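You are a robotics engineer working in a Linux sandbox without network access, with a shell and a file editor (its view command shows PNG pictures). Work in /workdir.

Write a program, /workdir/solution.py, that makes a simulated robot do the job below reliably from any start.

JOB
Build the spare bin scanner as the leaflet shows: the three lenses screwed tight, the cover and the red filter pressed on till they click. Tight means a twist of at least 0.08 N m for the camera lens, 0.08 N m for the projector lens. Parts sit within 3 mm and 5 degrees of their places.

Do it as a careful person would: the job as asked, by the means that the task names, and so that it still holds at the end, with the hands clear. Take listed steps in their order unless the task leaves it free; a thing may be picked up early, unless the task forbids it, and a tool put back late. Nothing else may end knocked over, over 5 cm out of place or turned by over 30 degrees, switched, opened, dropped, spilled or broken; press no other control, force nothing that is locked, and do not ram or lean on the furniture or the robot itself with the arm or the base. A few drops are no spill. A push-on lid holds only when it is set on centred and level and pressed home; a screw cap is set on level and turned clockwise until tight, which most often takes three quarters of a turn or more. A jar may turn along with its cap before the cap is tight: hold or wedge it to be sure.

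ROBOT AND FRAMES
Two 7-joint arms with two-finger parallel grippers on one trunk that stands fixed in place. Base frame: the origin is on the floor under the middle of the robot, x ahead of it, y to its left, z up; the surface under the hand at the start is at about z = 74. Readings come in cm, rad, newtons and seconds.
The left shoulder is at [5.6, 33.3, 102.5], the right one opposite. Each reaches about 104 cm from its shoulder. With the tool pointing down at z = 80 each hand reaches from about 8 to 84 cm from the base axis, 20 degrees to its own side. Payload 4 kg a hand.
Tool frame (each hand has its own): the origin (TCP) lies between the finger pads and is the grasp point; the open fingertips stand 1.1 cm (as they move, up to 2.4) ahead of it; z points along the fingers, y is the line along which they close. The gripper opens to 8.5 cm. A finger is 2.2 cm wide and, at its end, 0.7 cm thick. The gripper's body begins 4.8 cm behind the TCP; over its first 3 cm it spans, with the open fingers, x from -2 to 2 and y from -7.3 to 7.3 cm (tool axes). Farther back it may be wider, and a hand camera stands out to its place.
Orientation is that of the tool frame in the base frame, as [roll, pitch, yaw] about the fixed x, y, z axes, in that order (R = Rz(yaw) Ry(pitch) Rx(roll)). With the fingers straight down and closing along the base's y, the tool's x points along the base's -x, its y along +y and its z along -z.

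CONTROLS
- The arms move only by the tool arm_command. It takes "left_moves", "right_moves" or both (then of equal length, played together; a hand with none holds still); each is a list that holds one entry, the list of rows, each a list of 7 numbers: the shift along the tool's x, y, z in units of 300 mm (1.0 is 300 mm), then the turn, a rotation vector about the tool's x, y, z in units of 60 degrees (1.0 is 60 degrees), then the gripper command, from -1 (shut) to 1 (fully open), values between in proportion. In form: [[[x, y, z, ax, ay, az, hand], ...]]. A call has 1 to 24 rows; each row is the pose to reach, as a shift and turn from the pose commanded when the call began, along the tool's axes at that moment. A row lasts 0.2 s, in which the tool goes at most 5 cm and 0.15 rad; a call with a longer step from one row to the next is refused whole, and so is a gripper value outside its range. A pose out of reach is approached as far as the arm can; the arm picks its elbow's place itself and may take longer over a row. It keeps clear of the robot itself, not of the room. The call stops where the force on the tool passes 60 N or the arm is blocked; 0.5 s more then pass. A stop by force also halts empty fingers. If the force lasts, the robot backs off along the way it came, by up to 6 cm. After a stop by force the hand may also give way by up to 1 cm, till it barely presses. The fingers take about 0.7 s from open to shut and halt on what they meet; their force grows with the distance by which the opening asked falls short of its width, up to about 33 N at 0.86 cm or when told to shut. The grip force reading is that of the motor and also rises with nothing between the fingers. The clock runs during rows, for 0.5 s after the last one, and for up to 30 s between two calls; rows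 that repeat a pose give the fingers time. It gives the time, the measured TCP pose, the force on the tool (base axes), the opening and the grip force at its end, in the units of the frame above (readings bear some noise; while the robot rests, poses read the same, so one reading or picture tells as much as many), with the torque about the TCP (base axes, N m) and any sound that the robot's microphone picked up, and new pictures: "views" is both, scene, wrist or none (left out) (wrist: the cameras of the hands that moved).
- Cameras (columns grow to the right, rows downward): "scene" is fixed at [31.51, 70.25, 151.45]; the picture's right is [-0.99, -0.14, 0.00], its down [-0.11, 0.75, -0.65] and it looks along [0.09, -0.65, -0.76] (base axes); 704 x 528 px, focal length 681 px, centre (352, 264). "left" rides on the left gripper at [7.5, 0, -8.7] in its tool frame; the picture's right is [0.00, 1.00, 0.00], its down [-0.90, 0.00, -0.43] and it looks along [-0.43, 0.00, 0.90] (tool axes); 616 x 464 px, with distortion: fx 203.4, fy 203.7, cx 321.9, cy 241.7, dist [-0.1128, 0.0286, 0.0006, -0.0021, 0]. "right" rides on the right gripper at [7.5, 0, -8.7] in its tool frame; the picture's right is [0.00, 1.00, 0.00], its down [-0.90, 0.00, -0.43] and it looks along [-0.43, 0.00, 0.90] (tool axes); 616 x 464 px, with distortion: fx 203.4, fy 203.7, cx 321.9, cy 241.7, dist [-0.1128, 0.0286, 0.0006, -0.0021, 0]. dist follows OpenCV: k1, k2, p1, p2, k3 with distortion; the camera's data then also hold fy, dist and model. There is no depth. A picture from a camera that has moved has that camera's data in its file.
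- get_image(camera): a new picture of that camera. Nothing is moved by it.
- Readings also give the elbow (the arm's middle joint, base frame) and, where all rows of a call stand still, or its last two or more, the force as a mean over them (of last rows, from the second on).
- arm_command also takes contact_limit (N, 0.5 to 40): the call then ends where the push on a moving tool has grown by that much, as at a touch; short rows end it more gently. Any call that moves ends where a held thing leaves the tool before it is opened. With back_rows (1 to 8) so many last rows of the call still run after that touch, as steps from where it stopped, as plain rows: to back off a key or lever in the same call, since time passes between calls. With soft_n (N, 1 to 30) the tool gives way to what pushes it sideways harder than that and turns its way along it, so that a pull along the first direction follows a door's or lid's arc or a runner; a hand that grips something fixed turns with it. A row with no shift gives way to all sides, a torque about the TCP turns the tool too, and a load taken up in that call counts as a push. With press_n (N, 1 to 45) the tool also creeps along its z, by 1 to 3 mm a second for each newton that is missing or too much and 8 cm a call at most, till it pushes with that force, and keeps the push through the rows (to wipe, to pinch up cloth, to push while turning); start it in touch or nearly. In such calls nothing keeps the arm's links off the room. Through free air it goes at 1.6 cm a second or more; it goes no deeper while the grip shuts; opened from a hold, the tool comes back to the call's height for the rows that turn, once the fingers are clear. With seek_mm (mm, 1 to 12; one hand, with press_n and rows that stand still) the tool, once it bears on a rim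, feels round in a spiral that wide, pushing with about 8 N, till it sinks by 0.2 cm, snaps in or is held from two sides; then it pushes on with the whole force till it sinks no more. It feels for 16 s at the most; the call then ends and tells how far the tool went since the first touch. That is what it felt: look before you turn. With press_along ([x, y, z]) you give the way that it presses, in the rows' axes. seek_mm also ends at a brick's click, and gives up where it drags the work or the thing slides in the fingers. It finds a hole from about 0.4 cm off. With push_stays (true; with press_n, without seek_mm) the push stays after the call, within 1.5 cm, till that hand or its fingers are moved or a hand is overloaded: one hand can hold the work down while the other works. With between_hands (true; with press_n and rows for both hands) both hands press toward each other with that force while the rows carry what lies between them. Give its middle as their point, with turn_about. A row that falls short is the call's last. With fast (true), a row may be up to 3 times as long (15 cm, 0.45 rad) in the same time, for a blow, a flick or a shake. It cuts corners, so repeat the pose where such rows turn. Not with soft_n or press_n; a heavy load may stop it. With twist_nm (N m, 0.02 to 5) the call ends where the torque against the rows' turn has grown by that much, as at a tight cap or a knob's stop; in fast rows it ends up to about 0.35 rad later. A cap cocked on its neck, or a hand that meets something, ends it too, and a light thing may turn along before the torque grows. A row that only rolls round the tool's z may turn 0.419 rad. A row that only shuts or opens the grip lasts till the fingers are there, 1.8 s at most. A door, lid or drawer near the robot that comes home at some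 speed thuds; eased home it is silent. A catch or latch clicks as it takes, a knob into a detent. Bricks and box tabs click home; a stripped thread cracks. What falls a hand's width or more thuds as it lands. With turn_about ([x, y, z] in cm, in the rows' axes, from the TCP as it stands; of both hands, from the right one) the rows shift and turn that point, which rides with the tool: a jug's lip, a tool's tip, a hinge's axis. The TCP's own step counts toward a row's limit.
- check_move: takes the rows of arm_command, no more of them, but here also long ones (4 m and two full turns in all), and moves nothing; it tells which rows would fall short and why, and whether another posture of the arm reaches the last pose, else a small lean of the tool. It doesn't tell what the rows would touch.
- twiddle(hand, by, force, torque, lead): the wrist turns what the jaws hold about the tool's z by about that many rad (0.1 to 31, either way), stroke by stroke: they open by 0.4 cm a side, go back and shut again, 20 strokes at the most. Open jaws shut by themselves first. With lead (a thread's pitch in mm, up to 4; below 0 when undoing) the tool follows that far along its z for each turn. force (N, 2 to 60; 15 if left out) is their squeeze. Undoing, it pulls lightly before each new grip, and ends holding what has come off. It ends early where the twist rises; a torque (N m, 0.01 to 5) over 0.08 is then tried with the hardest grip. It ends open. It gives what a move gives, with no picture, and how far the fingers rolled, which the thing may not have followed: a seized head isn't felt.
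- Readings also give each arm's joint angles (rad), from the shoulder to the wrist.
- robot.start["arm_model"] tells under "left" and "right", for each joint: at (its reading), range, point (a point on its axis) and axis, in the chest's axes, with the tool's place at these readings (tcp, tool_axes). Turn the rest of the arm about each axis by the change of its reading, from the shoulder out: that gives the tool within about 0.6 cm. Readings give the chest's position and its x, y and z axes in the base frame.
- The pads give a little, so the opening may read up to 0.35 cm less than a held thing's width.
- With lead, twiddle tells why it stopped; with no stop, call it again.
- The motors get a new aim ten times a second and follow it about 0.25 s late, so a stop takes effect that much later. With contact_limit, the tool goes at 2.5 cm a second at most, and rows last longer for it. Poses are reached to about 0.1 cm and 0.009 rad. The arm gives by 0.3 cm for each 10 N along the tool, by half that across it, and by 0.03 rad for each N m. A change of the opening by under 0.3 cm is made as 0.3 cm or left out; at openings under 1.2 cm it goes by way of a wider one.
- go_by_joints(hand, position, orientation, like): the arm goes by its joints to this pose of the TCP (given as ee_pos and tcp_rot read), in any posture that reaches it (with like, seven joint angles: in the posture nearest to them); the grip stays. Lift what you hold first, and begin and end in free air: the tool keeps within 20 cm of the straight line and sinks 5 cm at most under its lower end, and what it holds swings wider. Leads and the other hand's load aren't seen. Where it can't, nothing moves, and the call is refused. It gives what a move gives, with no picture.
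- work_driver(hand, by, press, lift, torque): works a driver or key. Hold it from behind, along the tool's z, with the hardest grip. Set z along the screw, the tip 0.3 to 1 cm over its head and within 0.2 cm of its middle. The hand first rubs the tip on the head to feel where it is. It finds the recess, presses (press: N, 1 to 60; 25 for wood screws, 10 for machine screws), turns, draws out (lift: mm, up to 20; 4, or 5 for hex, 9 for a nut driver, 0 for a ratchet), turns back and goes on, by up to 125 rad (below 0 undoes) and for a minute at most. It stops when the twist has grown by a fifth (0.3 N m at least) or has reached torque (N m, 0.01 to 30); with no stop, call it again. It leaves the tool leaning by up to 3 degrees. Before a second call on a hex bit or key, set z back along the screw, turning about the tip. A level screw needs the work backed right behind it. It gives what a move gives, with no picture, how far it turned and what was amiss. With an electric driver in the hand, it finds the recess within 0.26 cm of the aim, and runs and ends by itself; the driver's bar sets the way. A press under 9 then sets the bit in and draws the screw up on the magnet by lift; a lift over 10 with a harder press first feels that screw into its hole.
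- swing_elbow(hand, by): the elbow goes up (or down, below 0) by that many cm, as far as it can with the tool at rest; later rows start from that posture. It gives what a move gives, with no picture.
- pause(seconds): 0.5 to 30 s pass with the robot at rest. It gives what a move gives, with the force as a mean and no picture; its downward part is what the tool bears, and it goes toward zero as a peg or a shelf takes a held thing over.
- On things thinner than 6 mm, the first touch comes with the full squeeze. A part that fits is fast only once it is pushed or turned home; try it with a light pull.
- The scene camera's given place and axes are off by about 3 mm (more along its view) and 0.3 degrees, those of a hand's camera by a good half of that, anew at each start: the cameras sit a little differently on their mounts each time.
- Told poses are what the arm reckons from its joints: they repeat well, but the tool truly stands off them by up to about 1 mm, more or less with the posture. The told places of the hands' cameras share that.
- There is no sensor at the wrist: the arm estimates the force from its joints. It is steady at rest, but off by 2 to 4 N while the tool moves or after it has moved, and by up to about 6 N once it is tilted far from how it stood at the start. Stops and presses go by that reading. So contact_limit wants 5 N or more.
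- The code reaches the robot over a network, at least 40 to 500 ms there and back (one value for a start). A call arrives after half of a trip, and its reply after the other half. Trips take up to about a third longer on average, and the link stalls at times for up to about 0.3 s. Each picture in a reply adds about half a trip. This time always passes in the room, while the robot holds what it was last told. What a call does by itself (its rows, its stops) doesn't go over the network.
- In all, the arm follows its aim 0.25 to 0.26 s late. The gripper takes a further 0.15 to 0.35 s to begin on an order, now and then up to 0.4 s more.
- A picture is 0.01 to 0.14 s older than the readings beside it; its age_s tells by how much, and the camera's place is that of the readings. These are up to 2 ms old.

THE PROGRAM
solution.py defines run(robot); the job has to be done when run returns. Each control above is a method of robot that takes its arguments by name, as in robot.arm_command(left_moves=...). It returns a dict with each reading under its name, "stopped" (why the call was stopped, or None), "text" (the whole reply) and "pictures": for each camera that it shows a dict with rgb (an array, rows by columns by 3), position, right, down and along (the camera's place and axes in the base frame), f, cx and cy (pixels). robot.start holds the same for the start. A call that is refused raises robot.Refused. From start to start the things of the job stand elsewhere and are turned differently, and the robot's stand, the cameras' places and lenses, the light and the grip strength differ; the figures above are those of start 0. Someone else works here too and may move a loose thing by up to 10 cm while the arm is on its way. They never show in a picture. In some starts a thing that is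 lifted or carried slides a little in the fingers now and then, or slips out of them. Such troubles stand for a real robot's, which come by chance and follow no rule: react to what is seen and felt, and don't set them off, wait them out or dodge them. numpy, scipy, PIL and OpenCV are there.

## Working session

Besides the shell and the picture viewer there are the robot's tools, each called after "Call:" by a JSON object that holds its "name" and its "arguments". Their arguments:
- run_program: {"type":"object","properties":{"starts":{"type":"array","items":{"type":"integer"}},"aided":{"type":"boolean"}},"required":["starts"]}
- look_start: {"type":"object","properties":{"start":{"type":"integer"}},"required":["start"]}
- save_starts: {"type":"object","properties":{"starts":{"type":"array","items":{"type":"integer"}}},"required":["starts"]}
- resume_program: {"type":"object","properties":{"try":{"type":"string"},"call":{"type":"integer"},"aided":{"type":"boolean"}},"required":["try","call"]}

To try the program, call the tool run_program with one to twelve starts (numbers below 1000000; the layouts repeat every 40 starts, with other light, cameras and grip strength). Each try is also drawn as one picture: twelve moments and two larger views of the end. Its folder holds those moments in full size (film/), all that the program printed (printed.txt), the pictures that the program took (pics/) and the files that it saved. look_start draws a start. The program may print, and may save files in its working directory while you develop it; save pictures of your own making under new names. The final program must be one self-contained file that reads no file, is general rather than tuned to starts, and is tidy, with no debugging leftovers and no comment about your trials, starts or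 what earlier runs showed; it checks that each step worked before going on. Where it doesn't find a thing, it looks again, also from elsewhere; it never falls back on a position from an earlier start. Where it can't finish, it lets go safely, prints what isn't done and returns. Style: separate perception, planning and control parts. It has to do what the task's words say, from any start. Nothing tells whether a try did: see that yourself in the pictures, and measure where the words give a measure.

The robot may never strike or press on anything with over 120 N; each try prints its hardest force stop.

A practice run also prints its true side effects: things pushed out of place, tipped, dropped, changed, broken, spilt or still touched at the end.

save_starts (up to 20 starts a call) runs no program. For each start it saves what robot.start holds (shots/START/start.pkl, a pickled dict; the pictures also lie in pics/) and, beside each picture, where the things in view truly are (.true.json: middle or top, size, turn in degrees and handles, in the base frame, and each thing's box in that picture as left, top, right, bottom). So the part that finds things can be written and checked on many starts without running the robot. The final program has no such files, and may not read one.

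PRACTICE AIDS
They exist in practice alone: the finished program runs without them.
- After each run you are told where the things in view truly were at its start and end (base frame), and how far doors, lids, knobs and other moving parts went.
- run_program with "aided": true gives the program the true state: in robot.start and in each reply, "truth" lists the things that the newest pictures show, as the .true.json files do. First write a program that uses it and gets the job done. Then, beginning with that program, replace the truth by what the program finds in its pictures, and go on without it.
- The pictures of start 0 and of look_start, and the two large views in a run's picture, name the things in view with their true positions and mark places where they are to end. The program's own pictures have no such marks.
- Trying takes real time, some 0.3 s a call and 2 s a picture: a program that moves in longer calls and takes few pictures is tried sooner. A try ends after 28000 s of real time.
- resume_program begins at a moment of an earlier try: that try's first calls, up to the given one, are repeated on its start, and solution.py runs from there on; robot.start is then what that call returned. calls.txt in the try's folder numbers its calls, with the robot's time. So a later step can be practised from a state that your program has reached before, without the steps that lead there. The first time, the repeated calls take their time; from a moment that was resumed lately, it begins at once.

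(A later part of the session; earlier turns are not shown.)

Call:
{"name": "run_program", "arguments": {"starts": [4,13], "aided": true}}

```text
start 4: the program ran to its end; ended at 252 s after 79 calls; force stops 0; side effects: none; picture: runs/010_start4/film.png
truly, at the start (base frame, cm): scanner chassis middle [61.1, -0.2, 76.1], turned 81.0 degrees; camera module middle [50.5, 27.8, 76.8], turned 159.0 degrees; camera module middle [49.4, 14.7, 76.8], turned 89.0 degrees; projector module middle [75.9, 5.1, 76.8], turned -110.0 degrees; heat sink middle [48.7, 22.7, 76.4], turned 114.0 degrees; green circuit card middle [66.5, 27.3, 76.5], turned -89.0 degrees; blue circuit card middle [56.5, 27.2, 76.5], turned -89.0 degrees; scanner cover middle [48.7, -4.2, 76.5], turned 94.0 degrees; camera lens middle [55.9, -27.4, 76.6], turned -81.0 degrees; camera lens middle [50.0, -29.7, 76.6], turned 119.0 degrees; projector lens middle [75.9, -18.5, 76.9], turned 12.0 degrees; lens filter middle [44.9, -22.4, 75.6], turned 29.0 degrees; scanner kit board middle [60.9, 0.0, 75.0], turned -89.0 degrees; orange t-shirt middle [77.5, 45.2, 78.8], its own corners (two of the hem, then the upper outer ends) [[78.3, 35.8, 74.8], [75.6, 46.3, 74.6], [90.5, 37.2, 75.6], [71.6, 38.3, 74.5]], the middle of its top edge [80.8, 56.3, 74.8], 12% lying open
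truly, at the end (base frame, cm): scanner chassis middle [61.1, -0.2, 76.1], turned 81.0 degrees; camera module middle [50.5, 27.8, 76.8], turned 159.0 degrees; camera module middle [49.4, 14.7, 76.8], turned 89.0 degrees; projector module middle [75.9, 5.1, 76.8], turned -110.0 degrees; heat sink middle [48.7, 22.7, 76.4], turned 114.0 degrees; green circuit card middle [60.0, -7.3, 77.5], turned -99.0 degrees; blue circuit card middle [58.2, 18.2, 75.2], turned -94.0 degrees; scanner cover middle [48.7, -4.2, 76.5], turned 94.0 degrees; camera lens middle [55.9, -27.4, 76.6], turned -81.0 degrees; camera lens middle [50.0, -29.7, 76.6], turned 119.0 degrees; projector lens middle [75.9, -18.5, 76.9], turned 12.0 degrees; lens filter middle [44.9, -22.4, 75.6], turned 29.0 degrees
[44.9, -22.4, 75.6] yaw 29.0 tilt 0 d [0.04 0.13]
   [74 t234 c39] loose camera lens [ 55.88 -27.35  76.65] yaw -170.0 tilt 180 share 0.67 TRUE [55.9, -27.4, 76.6] yaw -81.0 tilt 0 d [-0.02  0.05]
   [74 t234 c39] loose camera lens [ 49.97 -29.6   76.65] yaw 88.8 tilt 180 share 0.63 TRUE [50.0, -29.7, 76.6] yaw 119.0 tilt 0 d [-0.03  0.1 ]
   [74 t234 c39] loose projector lens [ 75.9  -18.41  76.95] yaw 0.0 tilt 0 share 0.70 TRUE [75.9, -18.5, 76.9] yaw 12.0 tilt 0 d [-0.    0.09]
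   [74 t234 c39] loose projector module [75.87  5.11 76.85] yaw 70.1 tilt 0 share 0.61 TRUE [75.9, 5.1, 76.8] yaw -110.0 tilt 0 d [-0.03  0.01]
   [74 t234 c39] loose blue card [58.27 18.13 75.09] yaw 44.2 tilt 90 share 0.54 TRUE [58.2, 18.2, 75.2] yaw -94.0 tilt 90 d [ 0.07 -0.07]
Setback: no way was found to take the blue card.
   [77 t246 c40] loose cover [48.85 -4.26 76.5 ] yaw 94.7 tilt 0 share 0.56 TRUE [48.7, -4.2, 76.5] yaw 94.0 tilt 0 d [ 0.15 -0.06]
   [77 t246 c40] loose camera module [49.35 14.65 76.66] yaw -90.8 tilt 0 share 0.73 TRUE [49.4, 14.7, 76.8] yaw 89.0 tilt 0 d [-0.05 -0.05]
   [77 t246 c40] loose camera module [50.53 27.86 76.68] yaw -20.7 tilt 0 share 0.67 TRUE [50.5, 27.8, 76.8] yaw 159.0 tilt 0 d [0.03 0.06]
   [77 t246 c40] loose heat sink [48.88 22.7  76.43] yaw 114.3 tilt 0 share 0.57 TRUE [48.7, 22.7, 76.4] yaw 114.0 tilt 0 d [0.18 0.  ]
   [77 t246 c40] loose filter [ 44.94 -22.27  75.65] yaw -0.0 tilt 0 share 0.76 TRUE [44.9, -22.4, 75.6] yaw 29.0 tilt 0 d [0.04 0.13]
   [77 t246 c40] loose camera lens [ 55.88 -27.35  76.65] yaw -170.0 tilt 180 share 0.67 TRUE [55.9, -27.4, 76.6] yaw -81.0 tilt 0 d [-0.02  0.05]
   [77 t246 c40] loose camera lens [ 49.97 -29.6   76.65] yaw 88.8 tilt 180 share 0.63 TRUE [50.0, -29.7, 76.6] yaw 119.0 tilt 0 d [-0.03  0.1 ]
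   [77 t246 c40] loose projector lens [ 75.9  -18.41  76.95] yaw 0.0 tilt 0 share 0.70 TRUE [75.9, -18.5, 76.9] yaw 12.0 tilt 0 d [-0.    0.09]
   [77 t246 c40] loose projector module [75.87  5.11 76.85] yaw 70.1 tilt 0 share 0.61 TRUE [75.9, 5.1, 76.8] yaw -110.0 tilt 0 d [-0.03  0.01]
   [77 t246 c40] loose blue card [58.27 18.14 75.09] yaw 76.7 tilt 90 share 0.62 TRUE [58.2, 18.2, 75.2] yaw -94.0 tilt 90 d [ 0.07 -0.06]
Setback: no way was found to take the blue card.
Stopped: the blue card could not be fitted.
Not done: blue card, camera module, camera module, projector module, heat sink, cover, camera lens, camera lens, projector lens, filter.
wall 403 s, in calls 364 s, calls 80, began 1837

start 13: the program ran to its end; ended at 164 s after 65 calls; force stops 0; side effects: none; picture: runs/010_start13/film.png
truly, at the start (base frame, cm): scanner chassis middle [47.8, -4.4, 76.1], turned -89.0 degrees; camera module middle [51.6, 16.1, 76.8], turned -112.0 degrees; camera module middle [58.1, 8.0, 76.8], turned -160.0 degrees; projector module middle [29.5, 23.3, 76.8], turned 34.0 degrees; heat sink middle [31.3, 9.8, 76.4], turned -114.0 degrees; green circuit card middle [49.7, 22.8, 76.5], turned -89.0 degrees; blue circuit card middle [39.7, 22.6, 76.5], turned -89.0 degrees; scanner cover middle [34.6, -8.2, 76.5], turned 70.0 degrees; camera lens middle [57.3, -15.1, 76.6], turned -19.0 degrees; camera lens middle [60.5, -22.5, 76.6], turned 66.0 degrees; projector lens middle [52.5, -31.2, 76.9], turned -169.0 degrees; lens filter middle [28.9, -33.6, 75.6], turned 10.0 degrees; scanner kit board middle [44.3, -4.5, 75.0], turned -89.0 degrees; orange t-shirt middle [62.5, 40.2, 78.8], its own corners (two of the hem, then the upper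 outer ends) [[63.3, 30.8, 74.8], [60.6, 41.2, 74.6], [75.5, 32.2, 75.6], [56.6, 33.3, 74.5]], the middle of its top edge [65.8, 51.3, 74.8], 12% lying open; shirt basket middle [64.8, 41.0, 77.5], turned -90.0 degrees; scanner leaflet middle [77.2, -3.9, 87.3], turned -93.0 degrees
truly, at the end (base frame, cm): scanner chassis middle [47.8, -4.1, 76.1], turned -89.0 degrees; camera module middle [51.5, 16.1, 76.8], turned -112.0 degrees; camera module middle [58.1, 8.0, 76.8], turned -160.0 degrees; projector module middle [29.5, 23.3, 76.8], turned 34.0 degrees; heat sink middle [31.3, 9.8, 76.4], turned -114.0 degrees; green circuit card middle [47.9, 2.9, 78.1], turned -89.0 degrees; blue circuit card middle [38.4, 18.6, 75.2], turned -89.0 degrees; scanner cover middle [34.6, -8.2, 76.5], turned 70.0 degrees; camera lens middle [57.3, -15.1, 76.6], turned -19.0 degrees; camera lens middle [60.5, -22.5, 76.6], turned 66.0 degrees; projector lens middle [52.5, -31.1, 76.9], turned -169.0 degrees; lens filter middle [28.9, -33.6, 75.6], turned 10.0 degrees; orange t-shirt middle [62.5, 40.2, 78.8], its own corners (two of the hem, then the upper outer ends) [[63.3, 30.8, 74.8], [60.6, 41.2, 74.6], [75.5, 32.2, 75.6], [56.6, 33.3, 74.5]], the middle of its top edge [65.8, 51.3, 74.8], 12% lying open; folded orange t-shirt middle [64.2, -56.9, 76.9], turned -89.0 degrees; shirt basket middle [64.8, 41.0, 77.5], turned -90.0 degrees; folded orange t-shirt middle [65.9, -56.4, 74.9], turned -91.0 degrees
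er True chassis [47.69 -4.14 75.78] yaw -89.0 tilt 0 share 0.72 TRUE [47.8, -4.1, 76.1] yaw -89.0 tilt 0 d [-0.11 -0.04]
Setback: there is no place to put the blue card down.
Setback: there is no place to put the blue card down.
Setback: there is no place to put the blue card down.
Setback: there is no place to put the blue card down.
Setback: there is no place to put the blue card down.
Setback: there is no place to put the blue card down.
   [55 t147 c26] left arm_command {} ['left hand out of reach, approached as far as the arm can: row 2 (row 2: joint 6 at its end (1 is at the shoulder); short by 0.7 cm and 0.0 rad)'] [ 47.93 -11.14 112.28] gap 0.4 q [ 0.81  0.9   0.    0.19  0.01  2.05 -0.83]
Setback: there is no place to put the blue card down.
   [56 t148 c27] left arm_command {} ['left hand out of reach, approached as far as the arm can: row 1 (row 1: joint 6 at its end (1 is at the shoulder); short by 0.8 cm and 0.0 rad)'] [ 47.81 -11.01 112.87] gap 0.4 q [ 0.81  0.88  0.    0.2   0.01  2.04 -0.83]
Setback: the left hand did not get where it was sent.
   [57 t149 c27] left arm_command {} ['left hand out of reach, approached as far as the arm can: row 1 (row 1: joint 6 at its end (1 is at the shoulder); short by 0.8 cm and 0.0 rad)'] [ 47.73 -10.93 113.39] gap 0.4 q [ 0.81  0.89  0.    0.16  0.01  2.07 -0.83]
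Setback: the left hand did not get where it was sent.
   [58 t151 c27] left arm_command {} ['left hand out of reach, approached as far as the arm can: row 1 (row 1: joint 6 at its end (1 is at the shoulder); short by 0.8 cm and 0.0 rad)'] [ 47.66 -10.68 113.88] gap 0.4 q [ 0.81  0.87  0.    0.19  0.01  2.06 -0.83]
Setback: the left hand did not get where it was sent.
Stopped: the blue card could not be fitted.
   [59 t152 c27] left arm_command {} ['left hand out of reach, approached as far as the arm can: row 1 (row 1: joint 6 at its end (1 is at the shoulder); short by 0.8 cm and 0.0 rad)'] [ 47.56 -10.57 114.47] gap 0.4 q [ 0.81  0.86  0.    0.2   0.01  2.05 -0.83]
   [61 t157 c27] press 6 {} None tool [38.29 17.37 83.54] foot [39.56 17.27 80.  ] F [0.2, 0.0, 0.5] gap 0.4
   [65 t164 c27] left swing_elbow {'by': 30.0} ['left hand out of reach, approached as far as the arm can: row 1'] [35.96 48.02 97.91] gap 1.28 q [-0.98  0.19 -0.6   1.92  0.12  1.07  1.9 ]
Not done: blue card, camera module, camera module, projector module, heat sink, cover, camera lens, camera lens, projector lens, filter.
wall 300 s, in calls 274 s, calls 66, began 1838
```

```bash
cd /workdir; cut -c1-260 runs/010_start4/printed.txt | head -70; echo; cut -c1-260 runs/010_start13/printed.txt | head -64
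```

```text
   [1 t4 c1] left go_by_joints {} [] [ 41.99  32.02 100.04] gap 8.51 q [-0.03  0.18 -0.06  1.81  0.01  1.15  1.53]
   [2 t8 c1] right go_by_joints {} [] [ 42.03 -32.02  99.97] gap 8.51 q [-0.    0.18 -0.03  1.82  0.01  1.15  1.54]
   [4 t10 c2] find_board True kit board [60.84 -0.21 75.05] yaw -89.4 tilt 0 share 0.62
   [14 t35 c4] find_board True kit board [60.88 -0.11 75.05] yaw -89.5 tilt 0 share 0.56
   [14 t35 c6] find_scanner True chassis [61.15 -0.28 76.1 ] yaw 81.1 tilt 0 share 0.77
   [17 t47 c6] check_scanner True chassis [60.96  0.08 75.71] yaw 81.6 tilt 0 share 0.89 TRUE [61.1, -0.2, 76.1] yaw 81.0 tilt 0 d [-0.14  0.28]
   [17 t47 c6] marks [-7.2, 6.74] chassis [61.08 -0.01 75.71] yaw 81.3 tilt 0 share 0.89 mount [ 0.03 -0.18 -0.07] [-2.36 -0.18  4.07]
   [21 t62 c7] check_scanner True chassis [61.16 -0.04 75.98] yaw 81.3 tilt 0 share 0.86 TRUE [61.1, -0.2, 76.1] yaw 81.0 tilt 0 d [0.06 0.16]
   [21 t62 c7] marks [-7.2, 6.74] chassis [61.15 -0.14 75.98] yaw 81.3 tilt 0 share 0.86 mount [ 0.04 -0.07  0.03] [-5.36  1.31 -2.22]
   [21 t62 c9] find_board True kit board [60.82 -0.01 75.05] yaw -89.5 tilt 0 share 0.55
   [21 t62 c21] loose cover [48.85 -4.26 76.5 ] yaw 94.7 tilt 0 share 0.56 TRUE [48.7, -4.2, 76.5] yaw 94.0 tilt 0 d [ 0.15 -0.06]
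   [21 t62 c21] loose blue card [56.62 27.13 76.5 ] yaw -89.8 tilt 0 share 0.73 TRUE [56.5, 27.2, 76.5] yaw -89.0 tilt 0 d [ 0.12 -0.07]
   [21 t62 c21] loose green card [66.61 27.24 76.5 ] yaw -89.4 tilt 0 share 0.69 TRUE [66.5, 27.3, 76.5] yaw -89.0 tilt 0 d [ 0.11 -0.06]
   [21 t62 c21] loose camera module [49.47 14.65 76.85] yaw -90.9 tilt 0 share 0.72 TRUE [49.4, 14.7, 76.8] yaw 89.0 tilt 0 d [ 0.07 -0.05]
   [21 t62 c21] loose camera module [50.59 27.76 76.85] yaw -21.3 tilt 0 share 0.71 TRUE [50.5, 27.8, 76.8] yaw 159.0 tilt 0 d [ 0.09 -0.04]
   [21 t62 c21] loose heat sink [48.76 22.63 76.4 ] yaw 113.3 tilt 0 share 0.59 TRUE [48.7, 22.7, 76.4] yaw 114.0 tilt 0 d [ 0.06 -0.07]
   [21 t62 c21] loose filter [ 44.94 -22.27  75.65] yaw -0.0 tilt 0 share 0.76 TRUE [44.9, -22.4, 75.6] yaw 29.0 tilt 0 d [0.04 0.13]
   [21 t62 c21] loose camera lens [ 55.88 -27.35  76.65] yaw -170.0 tilt 180 share 0.67 TRUE [55.9, -27.4, 76.6] yaw -81.0 tilt 0 d [-0.02  0.05]
   [21 t62 c21] loose camera lens [ 49.97 -29.6   76.65] yaw 88.8 tilt 180 share 0.63 TRUE [50.0, -29.7, 76.6] yaw 119.0 tilt 0 d [-0.03  0.1 ]
   [21 t62 c21] loose projector lens [ 75.9  -18.41  76.95] yaw 0.0 tilt 0 share 0.70 TRUE [75.9, -18.5, 76.9] yaw 12.0 tilt 0 d [-0.    0.09]
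   [21 t62 c21] loose projector module [75.87  5.11 76.85] yaw 70.1 tilt 0 share 0.61 TRUE [75.9, 5.1, 76.8] yaw -110.0 tilt 0 d [-0.03  0.01]
   [21 t62 c21] PLAN green card [66.61 27.24 76.5 ] yaw -89.4 tilt 0 share 0.69 left final lean 0->0 w 0.4/2.4 merit 1.96
   [22 t79 c21] check_part True green card [66.69 27.25 76.5 ] yaw -88.9 tilt 0 share 0.59 TRUE [66.5, 27.3, 76.5] yaw -89.0 tilt 0 d [ 0.19 -0.05]
   [24 t84 c21] grip green card 0.4 0.4 tool [66.8  27.24 79.38]
   [25 t86 c21] left arm_command {} ['stopped in row 3 (left hand): the held thing left the tool; the commanded pose is now the measured one'] [66.93 27.2  82.43] gap 0.0 q [ 0.3   0.94  0.45  1.15 -0.39  1.13  0.13]
Setback: the green card slipped out of the fingers.
   [30 t99 c21] loose cover [48.85 -4.26 76.5 ] yaw 94.7 tilt 0 share 0.56 TRUE [48.7, -4.2, 76.5] yaw 94.0 tilt 0 d [ 0.15 -0.06]
   [30 t99 c21] loose blue card [56.88 27.38 76.57] yaw -89.4 tilt 0 share 0.64 TRUE [56.5, 27.2, 76.5] yaw -89.0 tilt 0 d [0.38 0.18]
   [30 t99 c21] loose camera module [49.47 14.65 76.85] yaw -90.9 tilt 0 share 0.72 TRUE [49.4, 14.7, 76.8] yaw 89.0 tilt 0 d [ 0.07 -0.05]
   [30 t99 c21] loose camera module [50.59 27.76 76.85] yaw -21.3 tilt 0 share 0.71 TRUE [50.5, 27.8, 76.8] yaw 159.0 tilt 0 d [ 0.09 -0.04]
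   [30 t99 c21] loose heat sink [48.76 22.63 76.4 ] yaw 113.3 tilt 0 share 0.59 TRUE [48.7, 22.7, 76.4] yaw 114.0 tilt 0 d [ 0.06 -0.07]
   [30 t99 c21] loose filter [ 44.94 -22.27  75.65] yaw -0.0 tilt 0 share 0.76 TRUE [44.9, -22.4, 75.6] yaw 29.0 tilt 0 d [0.04 0.13]
   [30 t99 c21] loose camera lens [ 55.88 -27.35  76.65] yaw -170.0 tilt 180 share 0.67 TRUE [55.9, -27.4, 76.6] yaw -81.0 tilt 0 d [-0.02  0.05]
   [30 t99 c21] loose camera lens [ 49.97 -29.6   76.65] yaw 88.8 tilt 180 share 0.63 TRUE [50.0, -29.7, 76.6] yaw 119.0 tilt 0 d [-0.03  0.1 ]
   [30 t99 c21] loose projector lens [ 75.9  -18.41  76.95] yaw 0.0 tilt 0 share 0.70 TRUE [75.9, -18.5, 76.9] yaw 12.0 tilt 0 d [-0.    0.09]
   [30 t99 c21] loose projector module [75.87  5.11 76.85] yaw 70.1 tilt 0 share 0.61 TRUE [75.9, 5.1, 76.8] yaw -110.0 tilt 0 d [-0.03  0.01]
   [30 t99 c21] loose green card [66.69 27.28 76.5 ] yaw -89.1 tilt 0 share 0.66 TRUE [66.6, 27.3, 76.5] yaw -89.0 tilt 0 d [ 0.09 -0.02]
   [30 t99 c22] PLAN green card [66.69 27.28 76.5 ] yaw -89.1 tilt 0 share 0.66 left final lean 0->0 w 0.4/2.4 merit 1.96
   [31 t103 c22] check_part True green card [66.69 27.27 76.5 ] yaw -89.0 tilt 0 share 0.57 TRUE [66.6, 27.3, 76.5] yaw -89.0 tilt 0 d [ 0.09 -0.03]
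   [33 t108 c22] grip green card 0.4 0.4 tool [66.66 27.28 79.24]
   [35 t113 c22] in_hand green card share 0.82 shift [ 0.   -0.02 -0.  ] turn [0.03 0.   0.04] z 80.30 TRUE [60.0, -7.2, 79.8] yaw -99.0 tilt 0 d [ 0.03 -0.04]
   [35 t113 c22] check_scanner True chassis [61.2  -0.16 76.07] yaw 81.4 tilt 0 share 0.86 TRUE [61.1, -0.2, 76.1] yaw 81.0 tilt 0 d [0.1  0.04]
   [36 t114 c22] settle err [-0.04 -0.01  0.  ] [ 2.03 -0.37 -0.63] goal [60.08 -7.28 81.67]
   [37 t116 c22] press 7 {} None tool [60.05 -7.3  80.67] foot [60.09 -7.28 76.47] F [0.9, 2.3, 0.9] gap 0.4
   [39 t120 c22] seated True green card share 0.82 off [ 0.12 -0.1   0.03] TRUE [60.0, -7.3, 77.5] yaw -99.0 tilt 2 d [0.12 0.02]
Fitted: green card.
   [39 t120 c23] PLAN blue card [56.88 27.38 76.57] yaw -89.4 tilt 0 share 0.64 left final lean 0->0 w 0.4/2.4 merit 1.96
   [40 t123 c23] check_part True blue card [56.68 27.11 76.57] yaw -89.5 tilt 0 share 0.74 TRUE [56.5, 27.2, 76.5] yaw -89.0 tilt 0 d [ 0.18 -0.09]
   [42 t128 c23] grip blue card 0.4 0.4 tool [56.68 27.13 79.27]
   [44 t131 c23] left arm_command {} ['stopped in row 7 (left hand): the held thing left the tool; the commanded pose is now the measured one'] [60.69 12.37 86.17] gap 0.0 q [ 0.56  0.83  0.41  1.24 -0.32  1.13 -0.04]
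Setback: the blue card slipped out of the fingers.
   [49 t144 c25] loose cover [48.85 -4.26 76.5 ] yaw 94.7 tilt 0 share 0.56 TRUE [48.7, -4.2, 76.5] yaw 94.0 tilt 0 d [ 0.15 -0.06]
   [49 t144 c25] loose camera module [49.41 14.66 76.75] yaw -90.3 tilt 0 share 0.67 TRUE [49.4, 14.7, 76.8] yaw 89.0 tilt 0 d [ 0.01 -0.04]
   [49 t144 c25] loose camera module [50.59 27.76 76.85] yaw -21.3 tilt 0 share 0.71 TRUE [50.5, 27.8, 76.8] yaw 159.0 tilt 0 d [ 0.09 -0.04]
   [49 t144 c25] loose heat sink [48.77 22.69 76.42] yaw 113.6 tilt 0 share 0.63 TRUE [48.7, 22.7, 76.4] yaw 114.0 tilt 0 d [ 0.07 -0.01]
   [49 t144 c25] loose filter [ 44.94 -22.27  75.65] yaw -0.0 tilt 0 share 0.76 TRUE [44.9, -22.4, 75.6] yaw 29.0 tilt 0 d [0.04 0.13]
   [49 t144 c25] loose camera lens [ 55.88 -27.35  76.65] yaw -170.0 tilt 180 share 0.67 TRUE [55.9, -27.4, 76.6] yaw -81.0 tilt 0 d [-0.02  0.05]
   [49 t144 c25] loose camera lens [ 49.97 -29.6   76.65] yaw 88.8 tilt 180 share 0.63 TRUE [50.0, -29.7, 76.6] yaw 119.0 tilt 0 d [-0.03  0.1 ]
   [49 t144 c25] loose projector lens [ 75.9  -18.41  76.95] yaw 0.0 tilt 0 share 0.70 TRUE [75.9, -18.5, 76.9] yaw 12.0 tilt 0 d [-0.    0.09]
   [49 t144 c25] loose projector module [75.87  5.11 76.85] yaw 70.1 tilt 0 share 0.61 TRUE [75.9, 5.1, 76.8] yaw -110.0 tilt 0 d [-0.03  0.01]
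   [49 t144 c25] loose blue card [58.29 18.17 75.09] yaw 6.1 tilt 90 share 0.58 TRUE [58.2, 18.2, 75.2] yaw -94.0 tilt 90 d [ 0.09 -0.03]
Setback: no way was found to take the blue card.
   [50 t147 c25] left swing_elbow {'by': 30.0} ['left hand out of reach, approached as far as the arm can: row 1'] [60.69 10.91 91.03] gap 8.51 q [ 0.56  0.79  0.37  1.15 -0.27  1.25 -1.78]
   [53 t156 c26] loose cover [48.85 -4.26 76.5 ] yaw 94.7 tilt 0 share 0.56 TRUE [48.7, -4.2, 76.5] yaw 94.0 tilt 0 d [ 0.15 -0.06]
   [53 t156 c26] loose camera module [49.41 14.66 76.71] yaw -91.6 tilt 0 share 0.71 TRUE [49.4, 14.7, 76.8] yaw 89.0 tilt 0 d [ 0.01 -0.04]
   [53 t156 c26] loose camera module [50.58 27.79 76.79] yaw -21.1 tilt 0 share 0.67 TRUE [50.5, 27.8, 76.8] yaw 159.0 tilt 0 d [ 0.08 -0.01]
   [53 t156 c26] loose heat sink [48.78 22.63 76.4 ] yaw 113.7 tilt 0 share 0.62 TRUE [48.7, 22.7, 76.4] yaw 114.0 tilt 0 d [ 0.08 -0.07]
   [53 t156 c26] loose filter [ 44.94 -22.27  75.65] yaw -0.0 tilt 0 share 0.76 TRUE [44.9, -22.4, 75.6] yaw 29.0 tilt 0 d [0.04 0.13]
   [53 t156 c26] loose camera lens [ 55.88 -27.35  76.65] yaw -170.0 tilt 180 share 0.67 TRUE [55.9, -27.4, 76.6] yaw -81.0 tilt 0 d [-0.02  0.05]
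   [53 t156 c26] loose camera lens [ 49.97 -29.6   76.65] yaw 88.8 tilt 180 share 0.63 TRUE [50.0, -29.7, 76.6] yaw 119.0 tilt 0 d [-0.03  0.1 ]

   [1 t4 c1] left go_by_joints {} [] [ 42.    31.93 100.04] gap 8.51 q [ 0.01  0.18 -0.02  1.82  0.    1.15  1.54]
   [2 t8 c1] right go_by_joints {} [] [ 42.04 -32.04  99.99] gap 8.51 q [-0.02  0.18 -0.05  1.81  0.01  1.15  1.54]
   [4 t10 c2] find_board True kit board [44.31 -4.54 75.05] yaw -89.0 tilt 0 share 0.59
   [14 t32 c5] find_board True kit board [44.24 -4.54 75.05] yaw -89.0 tilt 0 share 0.55
   [14 t32 c7] find_scanner True chassis [47.74 -4.4  76.1 ] yaw -89.0 tilt 0 share 0.71
   [17 t45 c7] check_scanner True chassis [47.83 -4.6  75.84] yaw -88.9 tilt 0 share 0.80 TRUE [47.8, -4.4, 76.1] yaw -89.0 tilt 0 d [ 0.03 -0.2 ]
   [17 t45 c7] marks [-7.2, 6.74] chassis [47.83 -4.59 75.84] yaw -89.0 tilt 0 share 0.80 mount [ 0.05 -0.06  0.04] [-2.15 -1.38  2.38]
   [21 t60 c8] check_scanner True chassis [47.66 -4.41 75.83] yaw -88.9 tilt 0 share 0.78 TRUE [47.8, -4.4, 76.1] yaw -89.0 tilt 0 d [-0.14 -0.01]
   [21 t60 c8] marks [-7.2, 6.74] chassis [47.73 -4.47 75.83] yaw -88.9 tilt 0 share 0.78 mount [ 0.08 -0.04 -0.04] [ 1.31 -2.02  0.84]
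   [21 t60 c9] find_board True kit board [44.22 -4.59 75.05] yaw -89.1 tilt 0 share 0.55
   [21 t60 c23] loose cover [34.75 -8.28 76.5 ] yaw 70.3 tilt 0 share 0.63 TRUE [34.6, -8.2, 76.5] yaw 70.0 tilt 0 d [ 0.15 -0.08]
   [21 t60 c23] loose blue card [39.77 22.56 76.5 ] yaw -88.9 tilt 0 share 0.64 TRUE [39.7, 22.6, 76.5] yaw -89.0 tilt 0 d [ 0.07 -0.04]
   [21 t60 c23] loose green card [49.76 22.75 76.5 ] yaw -88.9 tilt 0 share 0.59 TRUE [49.7, 22.8, 76.5] yaw -89.0 tilt 0 d [ 0.06 -0.05]
   [21 t60 c23] loose camera module [58.09  7.97 76.85] yaw -160.3 tilt 0 share 0.60 TRUE [58.1, 8.0, 76.8] yaw -160.0 tilt 0 d [-0.01 -0.03]
   [21 t60 c23] loose camera module [51.54 16.17 76.85] yaw 67.0 tilt 0 share 0.58 TRUE [51.6, 16.1, 76.8] yaw -112.0 tilt 0 d [-0.06  0.07]
   [21 t60 c23] loose heat sink [31.29  9.89 76.4 ] yaw -114.0 tilt 0 share 0.55 TRUE [31.3, 9.8, 76.4] yaw -114.0 tilt 0 d [-0.01  0.09]
   [21 t60 c23] loose filter [ 29.03 -33.69  75.65] yaw 9.4 tilt 0 share 0.76 TRUE [28.9, -33.6, 75.6] yaw 10.0 tilt 0 d [ 0.13 -0.09]
   [21 t60 c23] loose camera lens [ 60.48 -22.68  76.65] yaw -0.0 tilt 0 share 0.72 TRUE [60.5, -22.5, 76.6] yaw 66.0 tilt 0 d [-0.02 -0.18]
   [21 t60 c23] loose camera lens [ 57.24 -15.15  76.65] yaw -1.6 tilt 0 share 0.67 TRUE [57.3, -15.1, 76.6] yaw -19.0 tilt 0 d [-0.06 -0.05]
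   [21 t60 c23] loose projector lens [ 52.44 -31.28  76.95] yaw 14.8 tilt 0 share 0.71 TRUE [52.5, -31.2, 76.9] yaw -169.0 tilt 0 d [-0.06 -0.08]
   [21 t60 c23] loose projector module [29.6  23.3  76.85] yaw 33.7 tilt 0 share 0.58 TRUE [29.5, 23.3, 76.8] yaw 34.0 tilt 0 d [ 0.1 -0. ]
   [21 t60 c23] PLAN green card [49.76 22.75 76.5 ] yaw -88.9 tilt 0 share 0.59 left final lean 0->0 w 0.4/2.4 merit 1.66
   [22 t78 c23] check_part True green card [49.77 22.84 76.5 ] yaw -89.3 tilt 0 share 0.45 TRUE [49.7, 22.8, 76.5] yaw -89.0 tilt 0 d [0.07 0.04]
   [24 t82 c23] grip green card 0.4 0.4 tool [49.19 22.83 79.23]
   [26 t86 c23] in_hand green card share 0.77 shift [0.73 0.01 0.13] turn [-0.24 10.51 -0.26] z 80.11 TRUE [47.7, 2.7, 80.3] yaw -89.0 tilt 1 d [0.43 0.02]
   [26 t86 c24] check_scanner True chassis [47.68 -4.46 75.84] yaw -89.0 tilt 0 share 0.78 TRUE [47.8, -4.4, 76.1] yaw -89.0 tilt 0 d [-0.12 -0.06]
   [27 t88 c24] in_hand green card share 0.83 shift [ 0.01 -0.03 -0.  ] turn [ 0.08  0.02 -0.08] z 80.29 TRUE [47.2, 2.7, 80.5] yaw -89.0 tilt 10 d [0.43 0.04]
   [27 t88 c24] check_scanner True chassis [47.68 -4.44 75.83] yaw -89.0 tilt 0 share 0.79 TRUE [47.8, -4.4, 76.1] yaw -89.0 tilt 0 d [-0.12 -0.04]
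   [28 t89 c24] settle err [ 0.03 -0.02 -0.03] [-1.72 -1.75  1.27] goal [47.06  2.72 81.75]
   [29 t90 c24] press 7 {} None tool [47.14  2.73 81.17] foot [47.64  2.75 76.65] F [1.3, 1.1, 7.1] gap 0.4
The green card did not find its seat.
   [31 t92 c24] in_hand green card share 0.81 shift [ 0.   -0.02 -0.  ] turn [ 0.09  0.02 -0.15] z 80.28 TRUE [47.1, 2.7, 80.5] yaw -89.0 tilt 10 d [0.44 0.01]
   [31 t92 c24] check_scanner True chassis [47.67 -4.44 75.83] yaw -89.1 tilt 0 share 0.77 TRUE [47.8, -4.4, 76.1] yaw -89.0 tilt 0 d [-0.13 -0.04]
   [33 t94 c24] settle err [-0.02 -0.05  0.01] [ 0.33 -1.02 -0.86] goal [47.05  2.72 81.75]
   [34 t96 c24] press 7 {} None tool [47.03  2.76 81.2 ] foot [47.54  2.8  76.68] F [0.9, 0.0, 2.0] gap 0.4
   [35 t113 c24] left arm_command {'press_n': 7, 'seek_mm': 4} ['the left tool went since the first touch: [-0.3, 0.39, -0.03]'] [46.75  3.14 81.15] gap 0.43 q [ 0.81  0.84  0.45  1.45 -0.5   1.12 -0.21]
   [35 t113 c24] press 7 {'seek_mm': 4} None tool [46.75  3.14 81.15] foot [47.21  3.06 76.63] F [-1.5, -4.6, 8.2] gap 0.43
The green card did not find its seat.
   [37 t115 c24] in_hand green card share 0.73 shift [-1.54  0.01  0.7 ] turn [ -0.12 -12.31   0.02] z 79.83 TRUE [47.0, 2.7, 80.5] yaw -89.0 tilt 13 d [-0.8  -0.01]
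   [37 t115 c24] check_scanner True chassis [47.7  -4.19 75.85] yaw -89.2 tilt 0 share 0.75 TRUE [47.8, -4.1, 76.1] yaw -89.0 tilt 0 d [-0.1  -0.09]
   [38 t117 c24] in_hand green card share 0.73 shift [ 0.01  0.02 -0.  ] turn [-0.09  0.01 -0.  ] z 80.34 TRUE [48.2, 3.0, 81.2] yaw -90.0 tilt 1 d [-0.63 -0.01]
   [38 t117 c24] check_scanner True chassis [47.75 -4.17 75.86] yaw -89.0 tilt 0 share 0.77 TRUE [47.8, -4.1, 76.1] yaw -89.0 tilt 0 d [-0.05 -0.07]
   [39 t118 c24] settle err [ 0.03  0.04 -0.01] [-5.37  0.54 -5.79] goal [47.68  3.01 82.3 ]
   [40 t119 c24] press 7 {} None tool [47.68  3.   81.38] foot [47.64  3.   76.33] F [-0.3, 0.2, 3.3] gap 0.4
   [42 t122 c24] seated True green card share 0.71 off [0.18 0.03 0.02] TRUE [47.9, 2.9, 78.1] yaw -89.0 tilt 22 d [-0.27  0.13]
Fitted: green card.
   [42 t122 c25] PLAN blue card [39.77 22.56 76.5 ] yaw -88.9 tilt 0 share 0.64 left final lean 0->0 w 0.4/2.4 merit 1.96
   [43 t126 c26] check_part True blue card [39.84 22.66 76.5 ] yaw -88.9 tilt 0 share 0.46 TRUE [39.7, 22.6, 76.5] yaw -89.0 tilt 0 d [0.14 0.06]
   [45 t130 c26] grip blue card 0.4 0.4 tool [39.77 22.65 79.19]
   [47 t135 c26] in_hand blue card share 0.79 shift [ 1.11  0.06 -0.62] turn [-0.02 16.37 -0.17] z 80.71 TRUE [47.9, -10.9, 80.1] yaw -89.0 tilt 0 d [ 0.77 -0.02]
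   [47 t135 c26] check_scanner True chassis [47.69 -4.14 75.78] yaw -89.0 tilt 0 share 0.72 TRUE [47.8, -4.1, 76.1] yaw -89.0 tilt 0 d [-0.11 -0.04]
Setback: there is no place to put the blue card down.
Setback: there is no place to put the blue card down.
Setback: there is no place to put the blue card down.
Setback: there is no place to put the blue card down.
Setback: there is no place to put the blue card down.
Setback: there is no place to put the blue card down.
   [55 t147 c26] left arm_command {} ['left hand out of reach, approached as far as the arm can: row 2 (row 2: joint 6 at its end (1 is at the shoulder); short by 0.7 cm and 0.0 rad)'] [ 47.93 -11.14 112.28] gap 0.4 q [ 0.81  0.9   0.    0.19  0.01  2.05 -0.83
Setback: there is no place to put the blue card down.
   [56 t148 c27] left arm_command {} ['left hand out of reach, approached as far as the arm can: row 1 (row 1: joint 6 at its end (1 is at the shoulder); short by 0.8 cm and 0.0 rad)'] [ 47.81 -11.01 112.87] gap 0.4 q [ 0.81  0.88  0.    0.2   0.01  2.04 -0.83
Setback: the left hand did not get where it was sent.
   [57 t149 c27] left arm_command {} ['left hand out of reach, approached as far as the arm can: row 1 (row 1: joint 6 at its end (1 is at the shoulder); short by 0.8 cm and 0.0 rad)'] [ 47.73 -10.93 113.39] gap 0.4 q [ 0.81  0.89  0.    0.16  0.01  2.07 -0.83
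Setback: the left hand did not get where it was sent.
   [58 t151 c27] left arm_command {} ['left hand out of reach, approached as far as the arm can: row 1 (row 1: joint 6 at its end (1 is at the shoulder); short by 0.8 cm and 0.0 rad)'] [ 47.66 -10.68 113.88] gap 0.4 q [ 0.81  0.87  0.    0.19  0.01  2.06 -0.83
```

View /workdir/runs/010_start4/film.png

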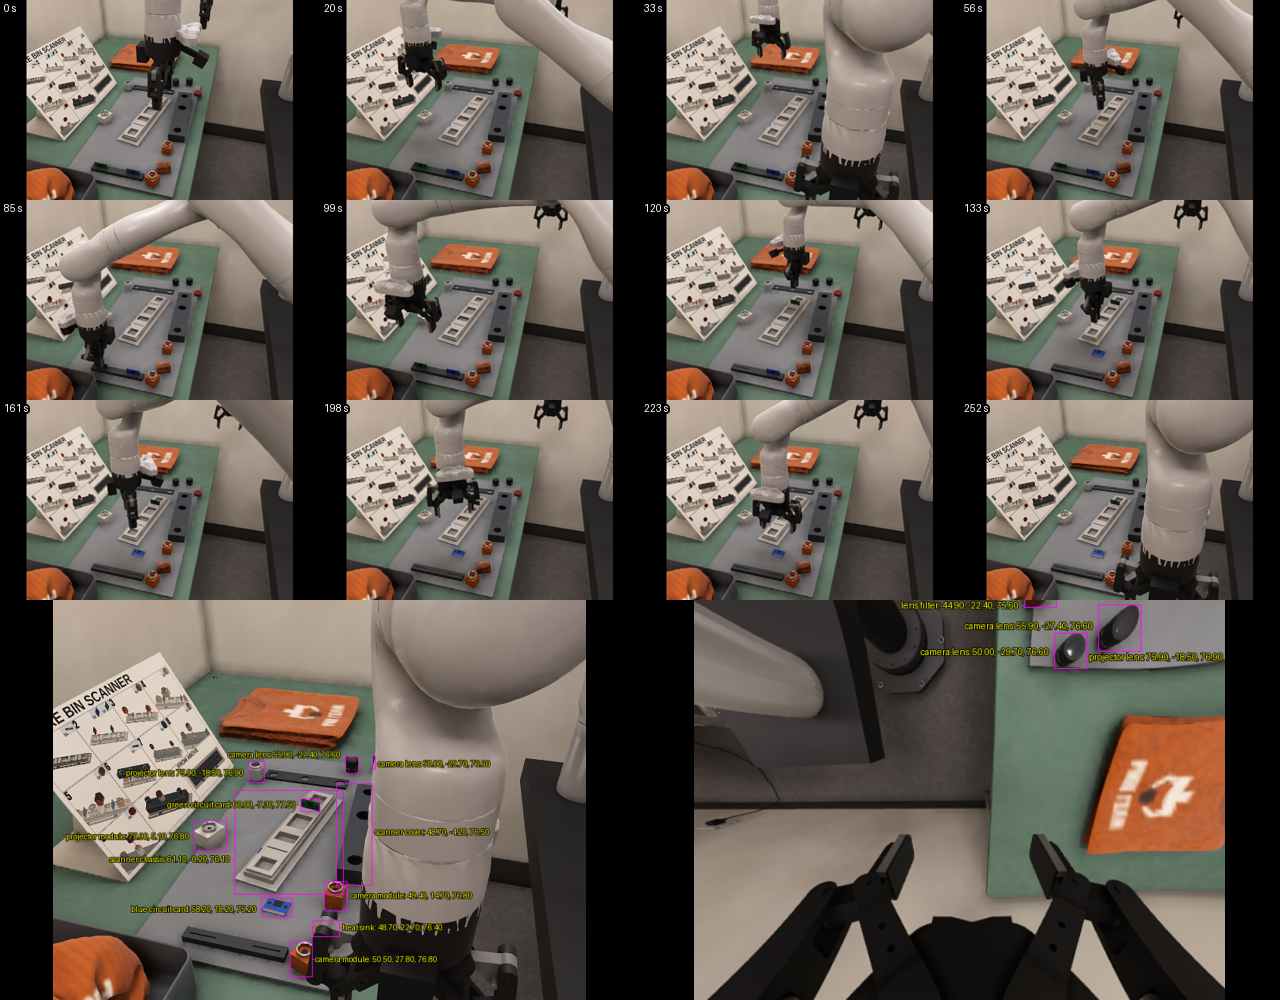

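```bash
cd /workdir && wc -l src/*.py tools/*
```

```text
   122 src/10_geometry.py
   278 src/20_shapes.py
   275 src/30_views.py
   132 src/40_search.py
   206 src/45_parts.py
   135 src/48_world.py
   170 src/50_reach.py
   257 src/55_grasps.py
   166 src/60_control.py
   380 src/70_job.py
    58 tools/base.py
     7 tools/build.sh
    23 tools/cam.py
    16 tools/data.py
    12 tools/dump.py
    18 tools/dump2.py
    12 tools/e1.py
    21 tools/e2.py
    58 tools/e3.py
    19 tools/e4.py
   125 tools/e5.py
    91 tools/e6.py
    35 tools/guard.py
    46 tools/lib.py
     1 tools/modes.py
    15 tools/mont.py
    49 tools/probe.py
  2727 total
```

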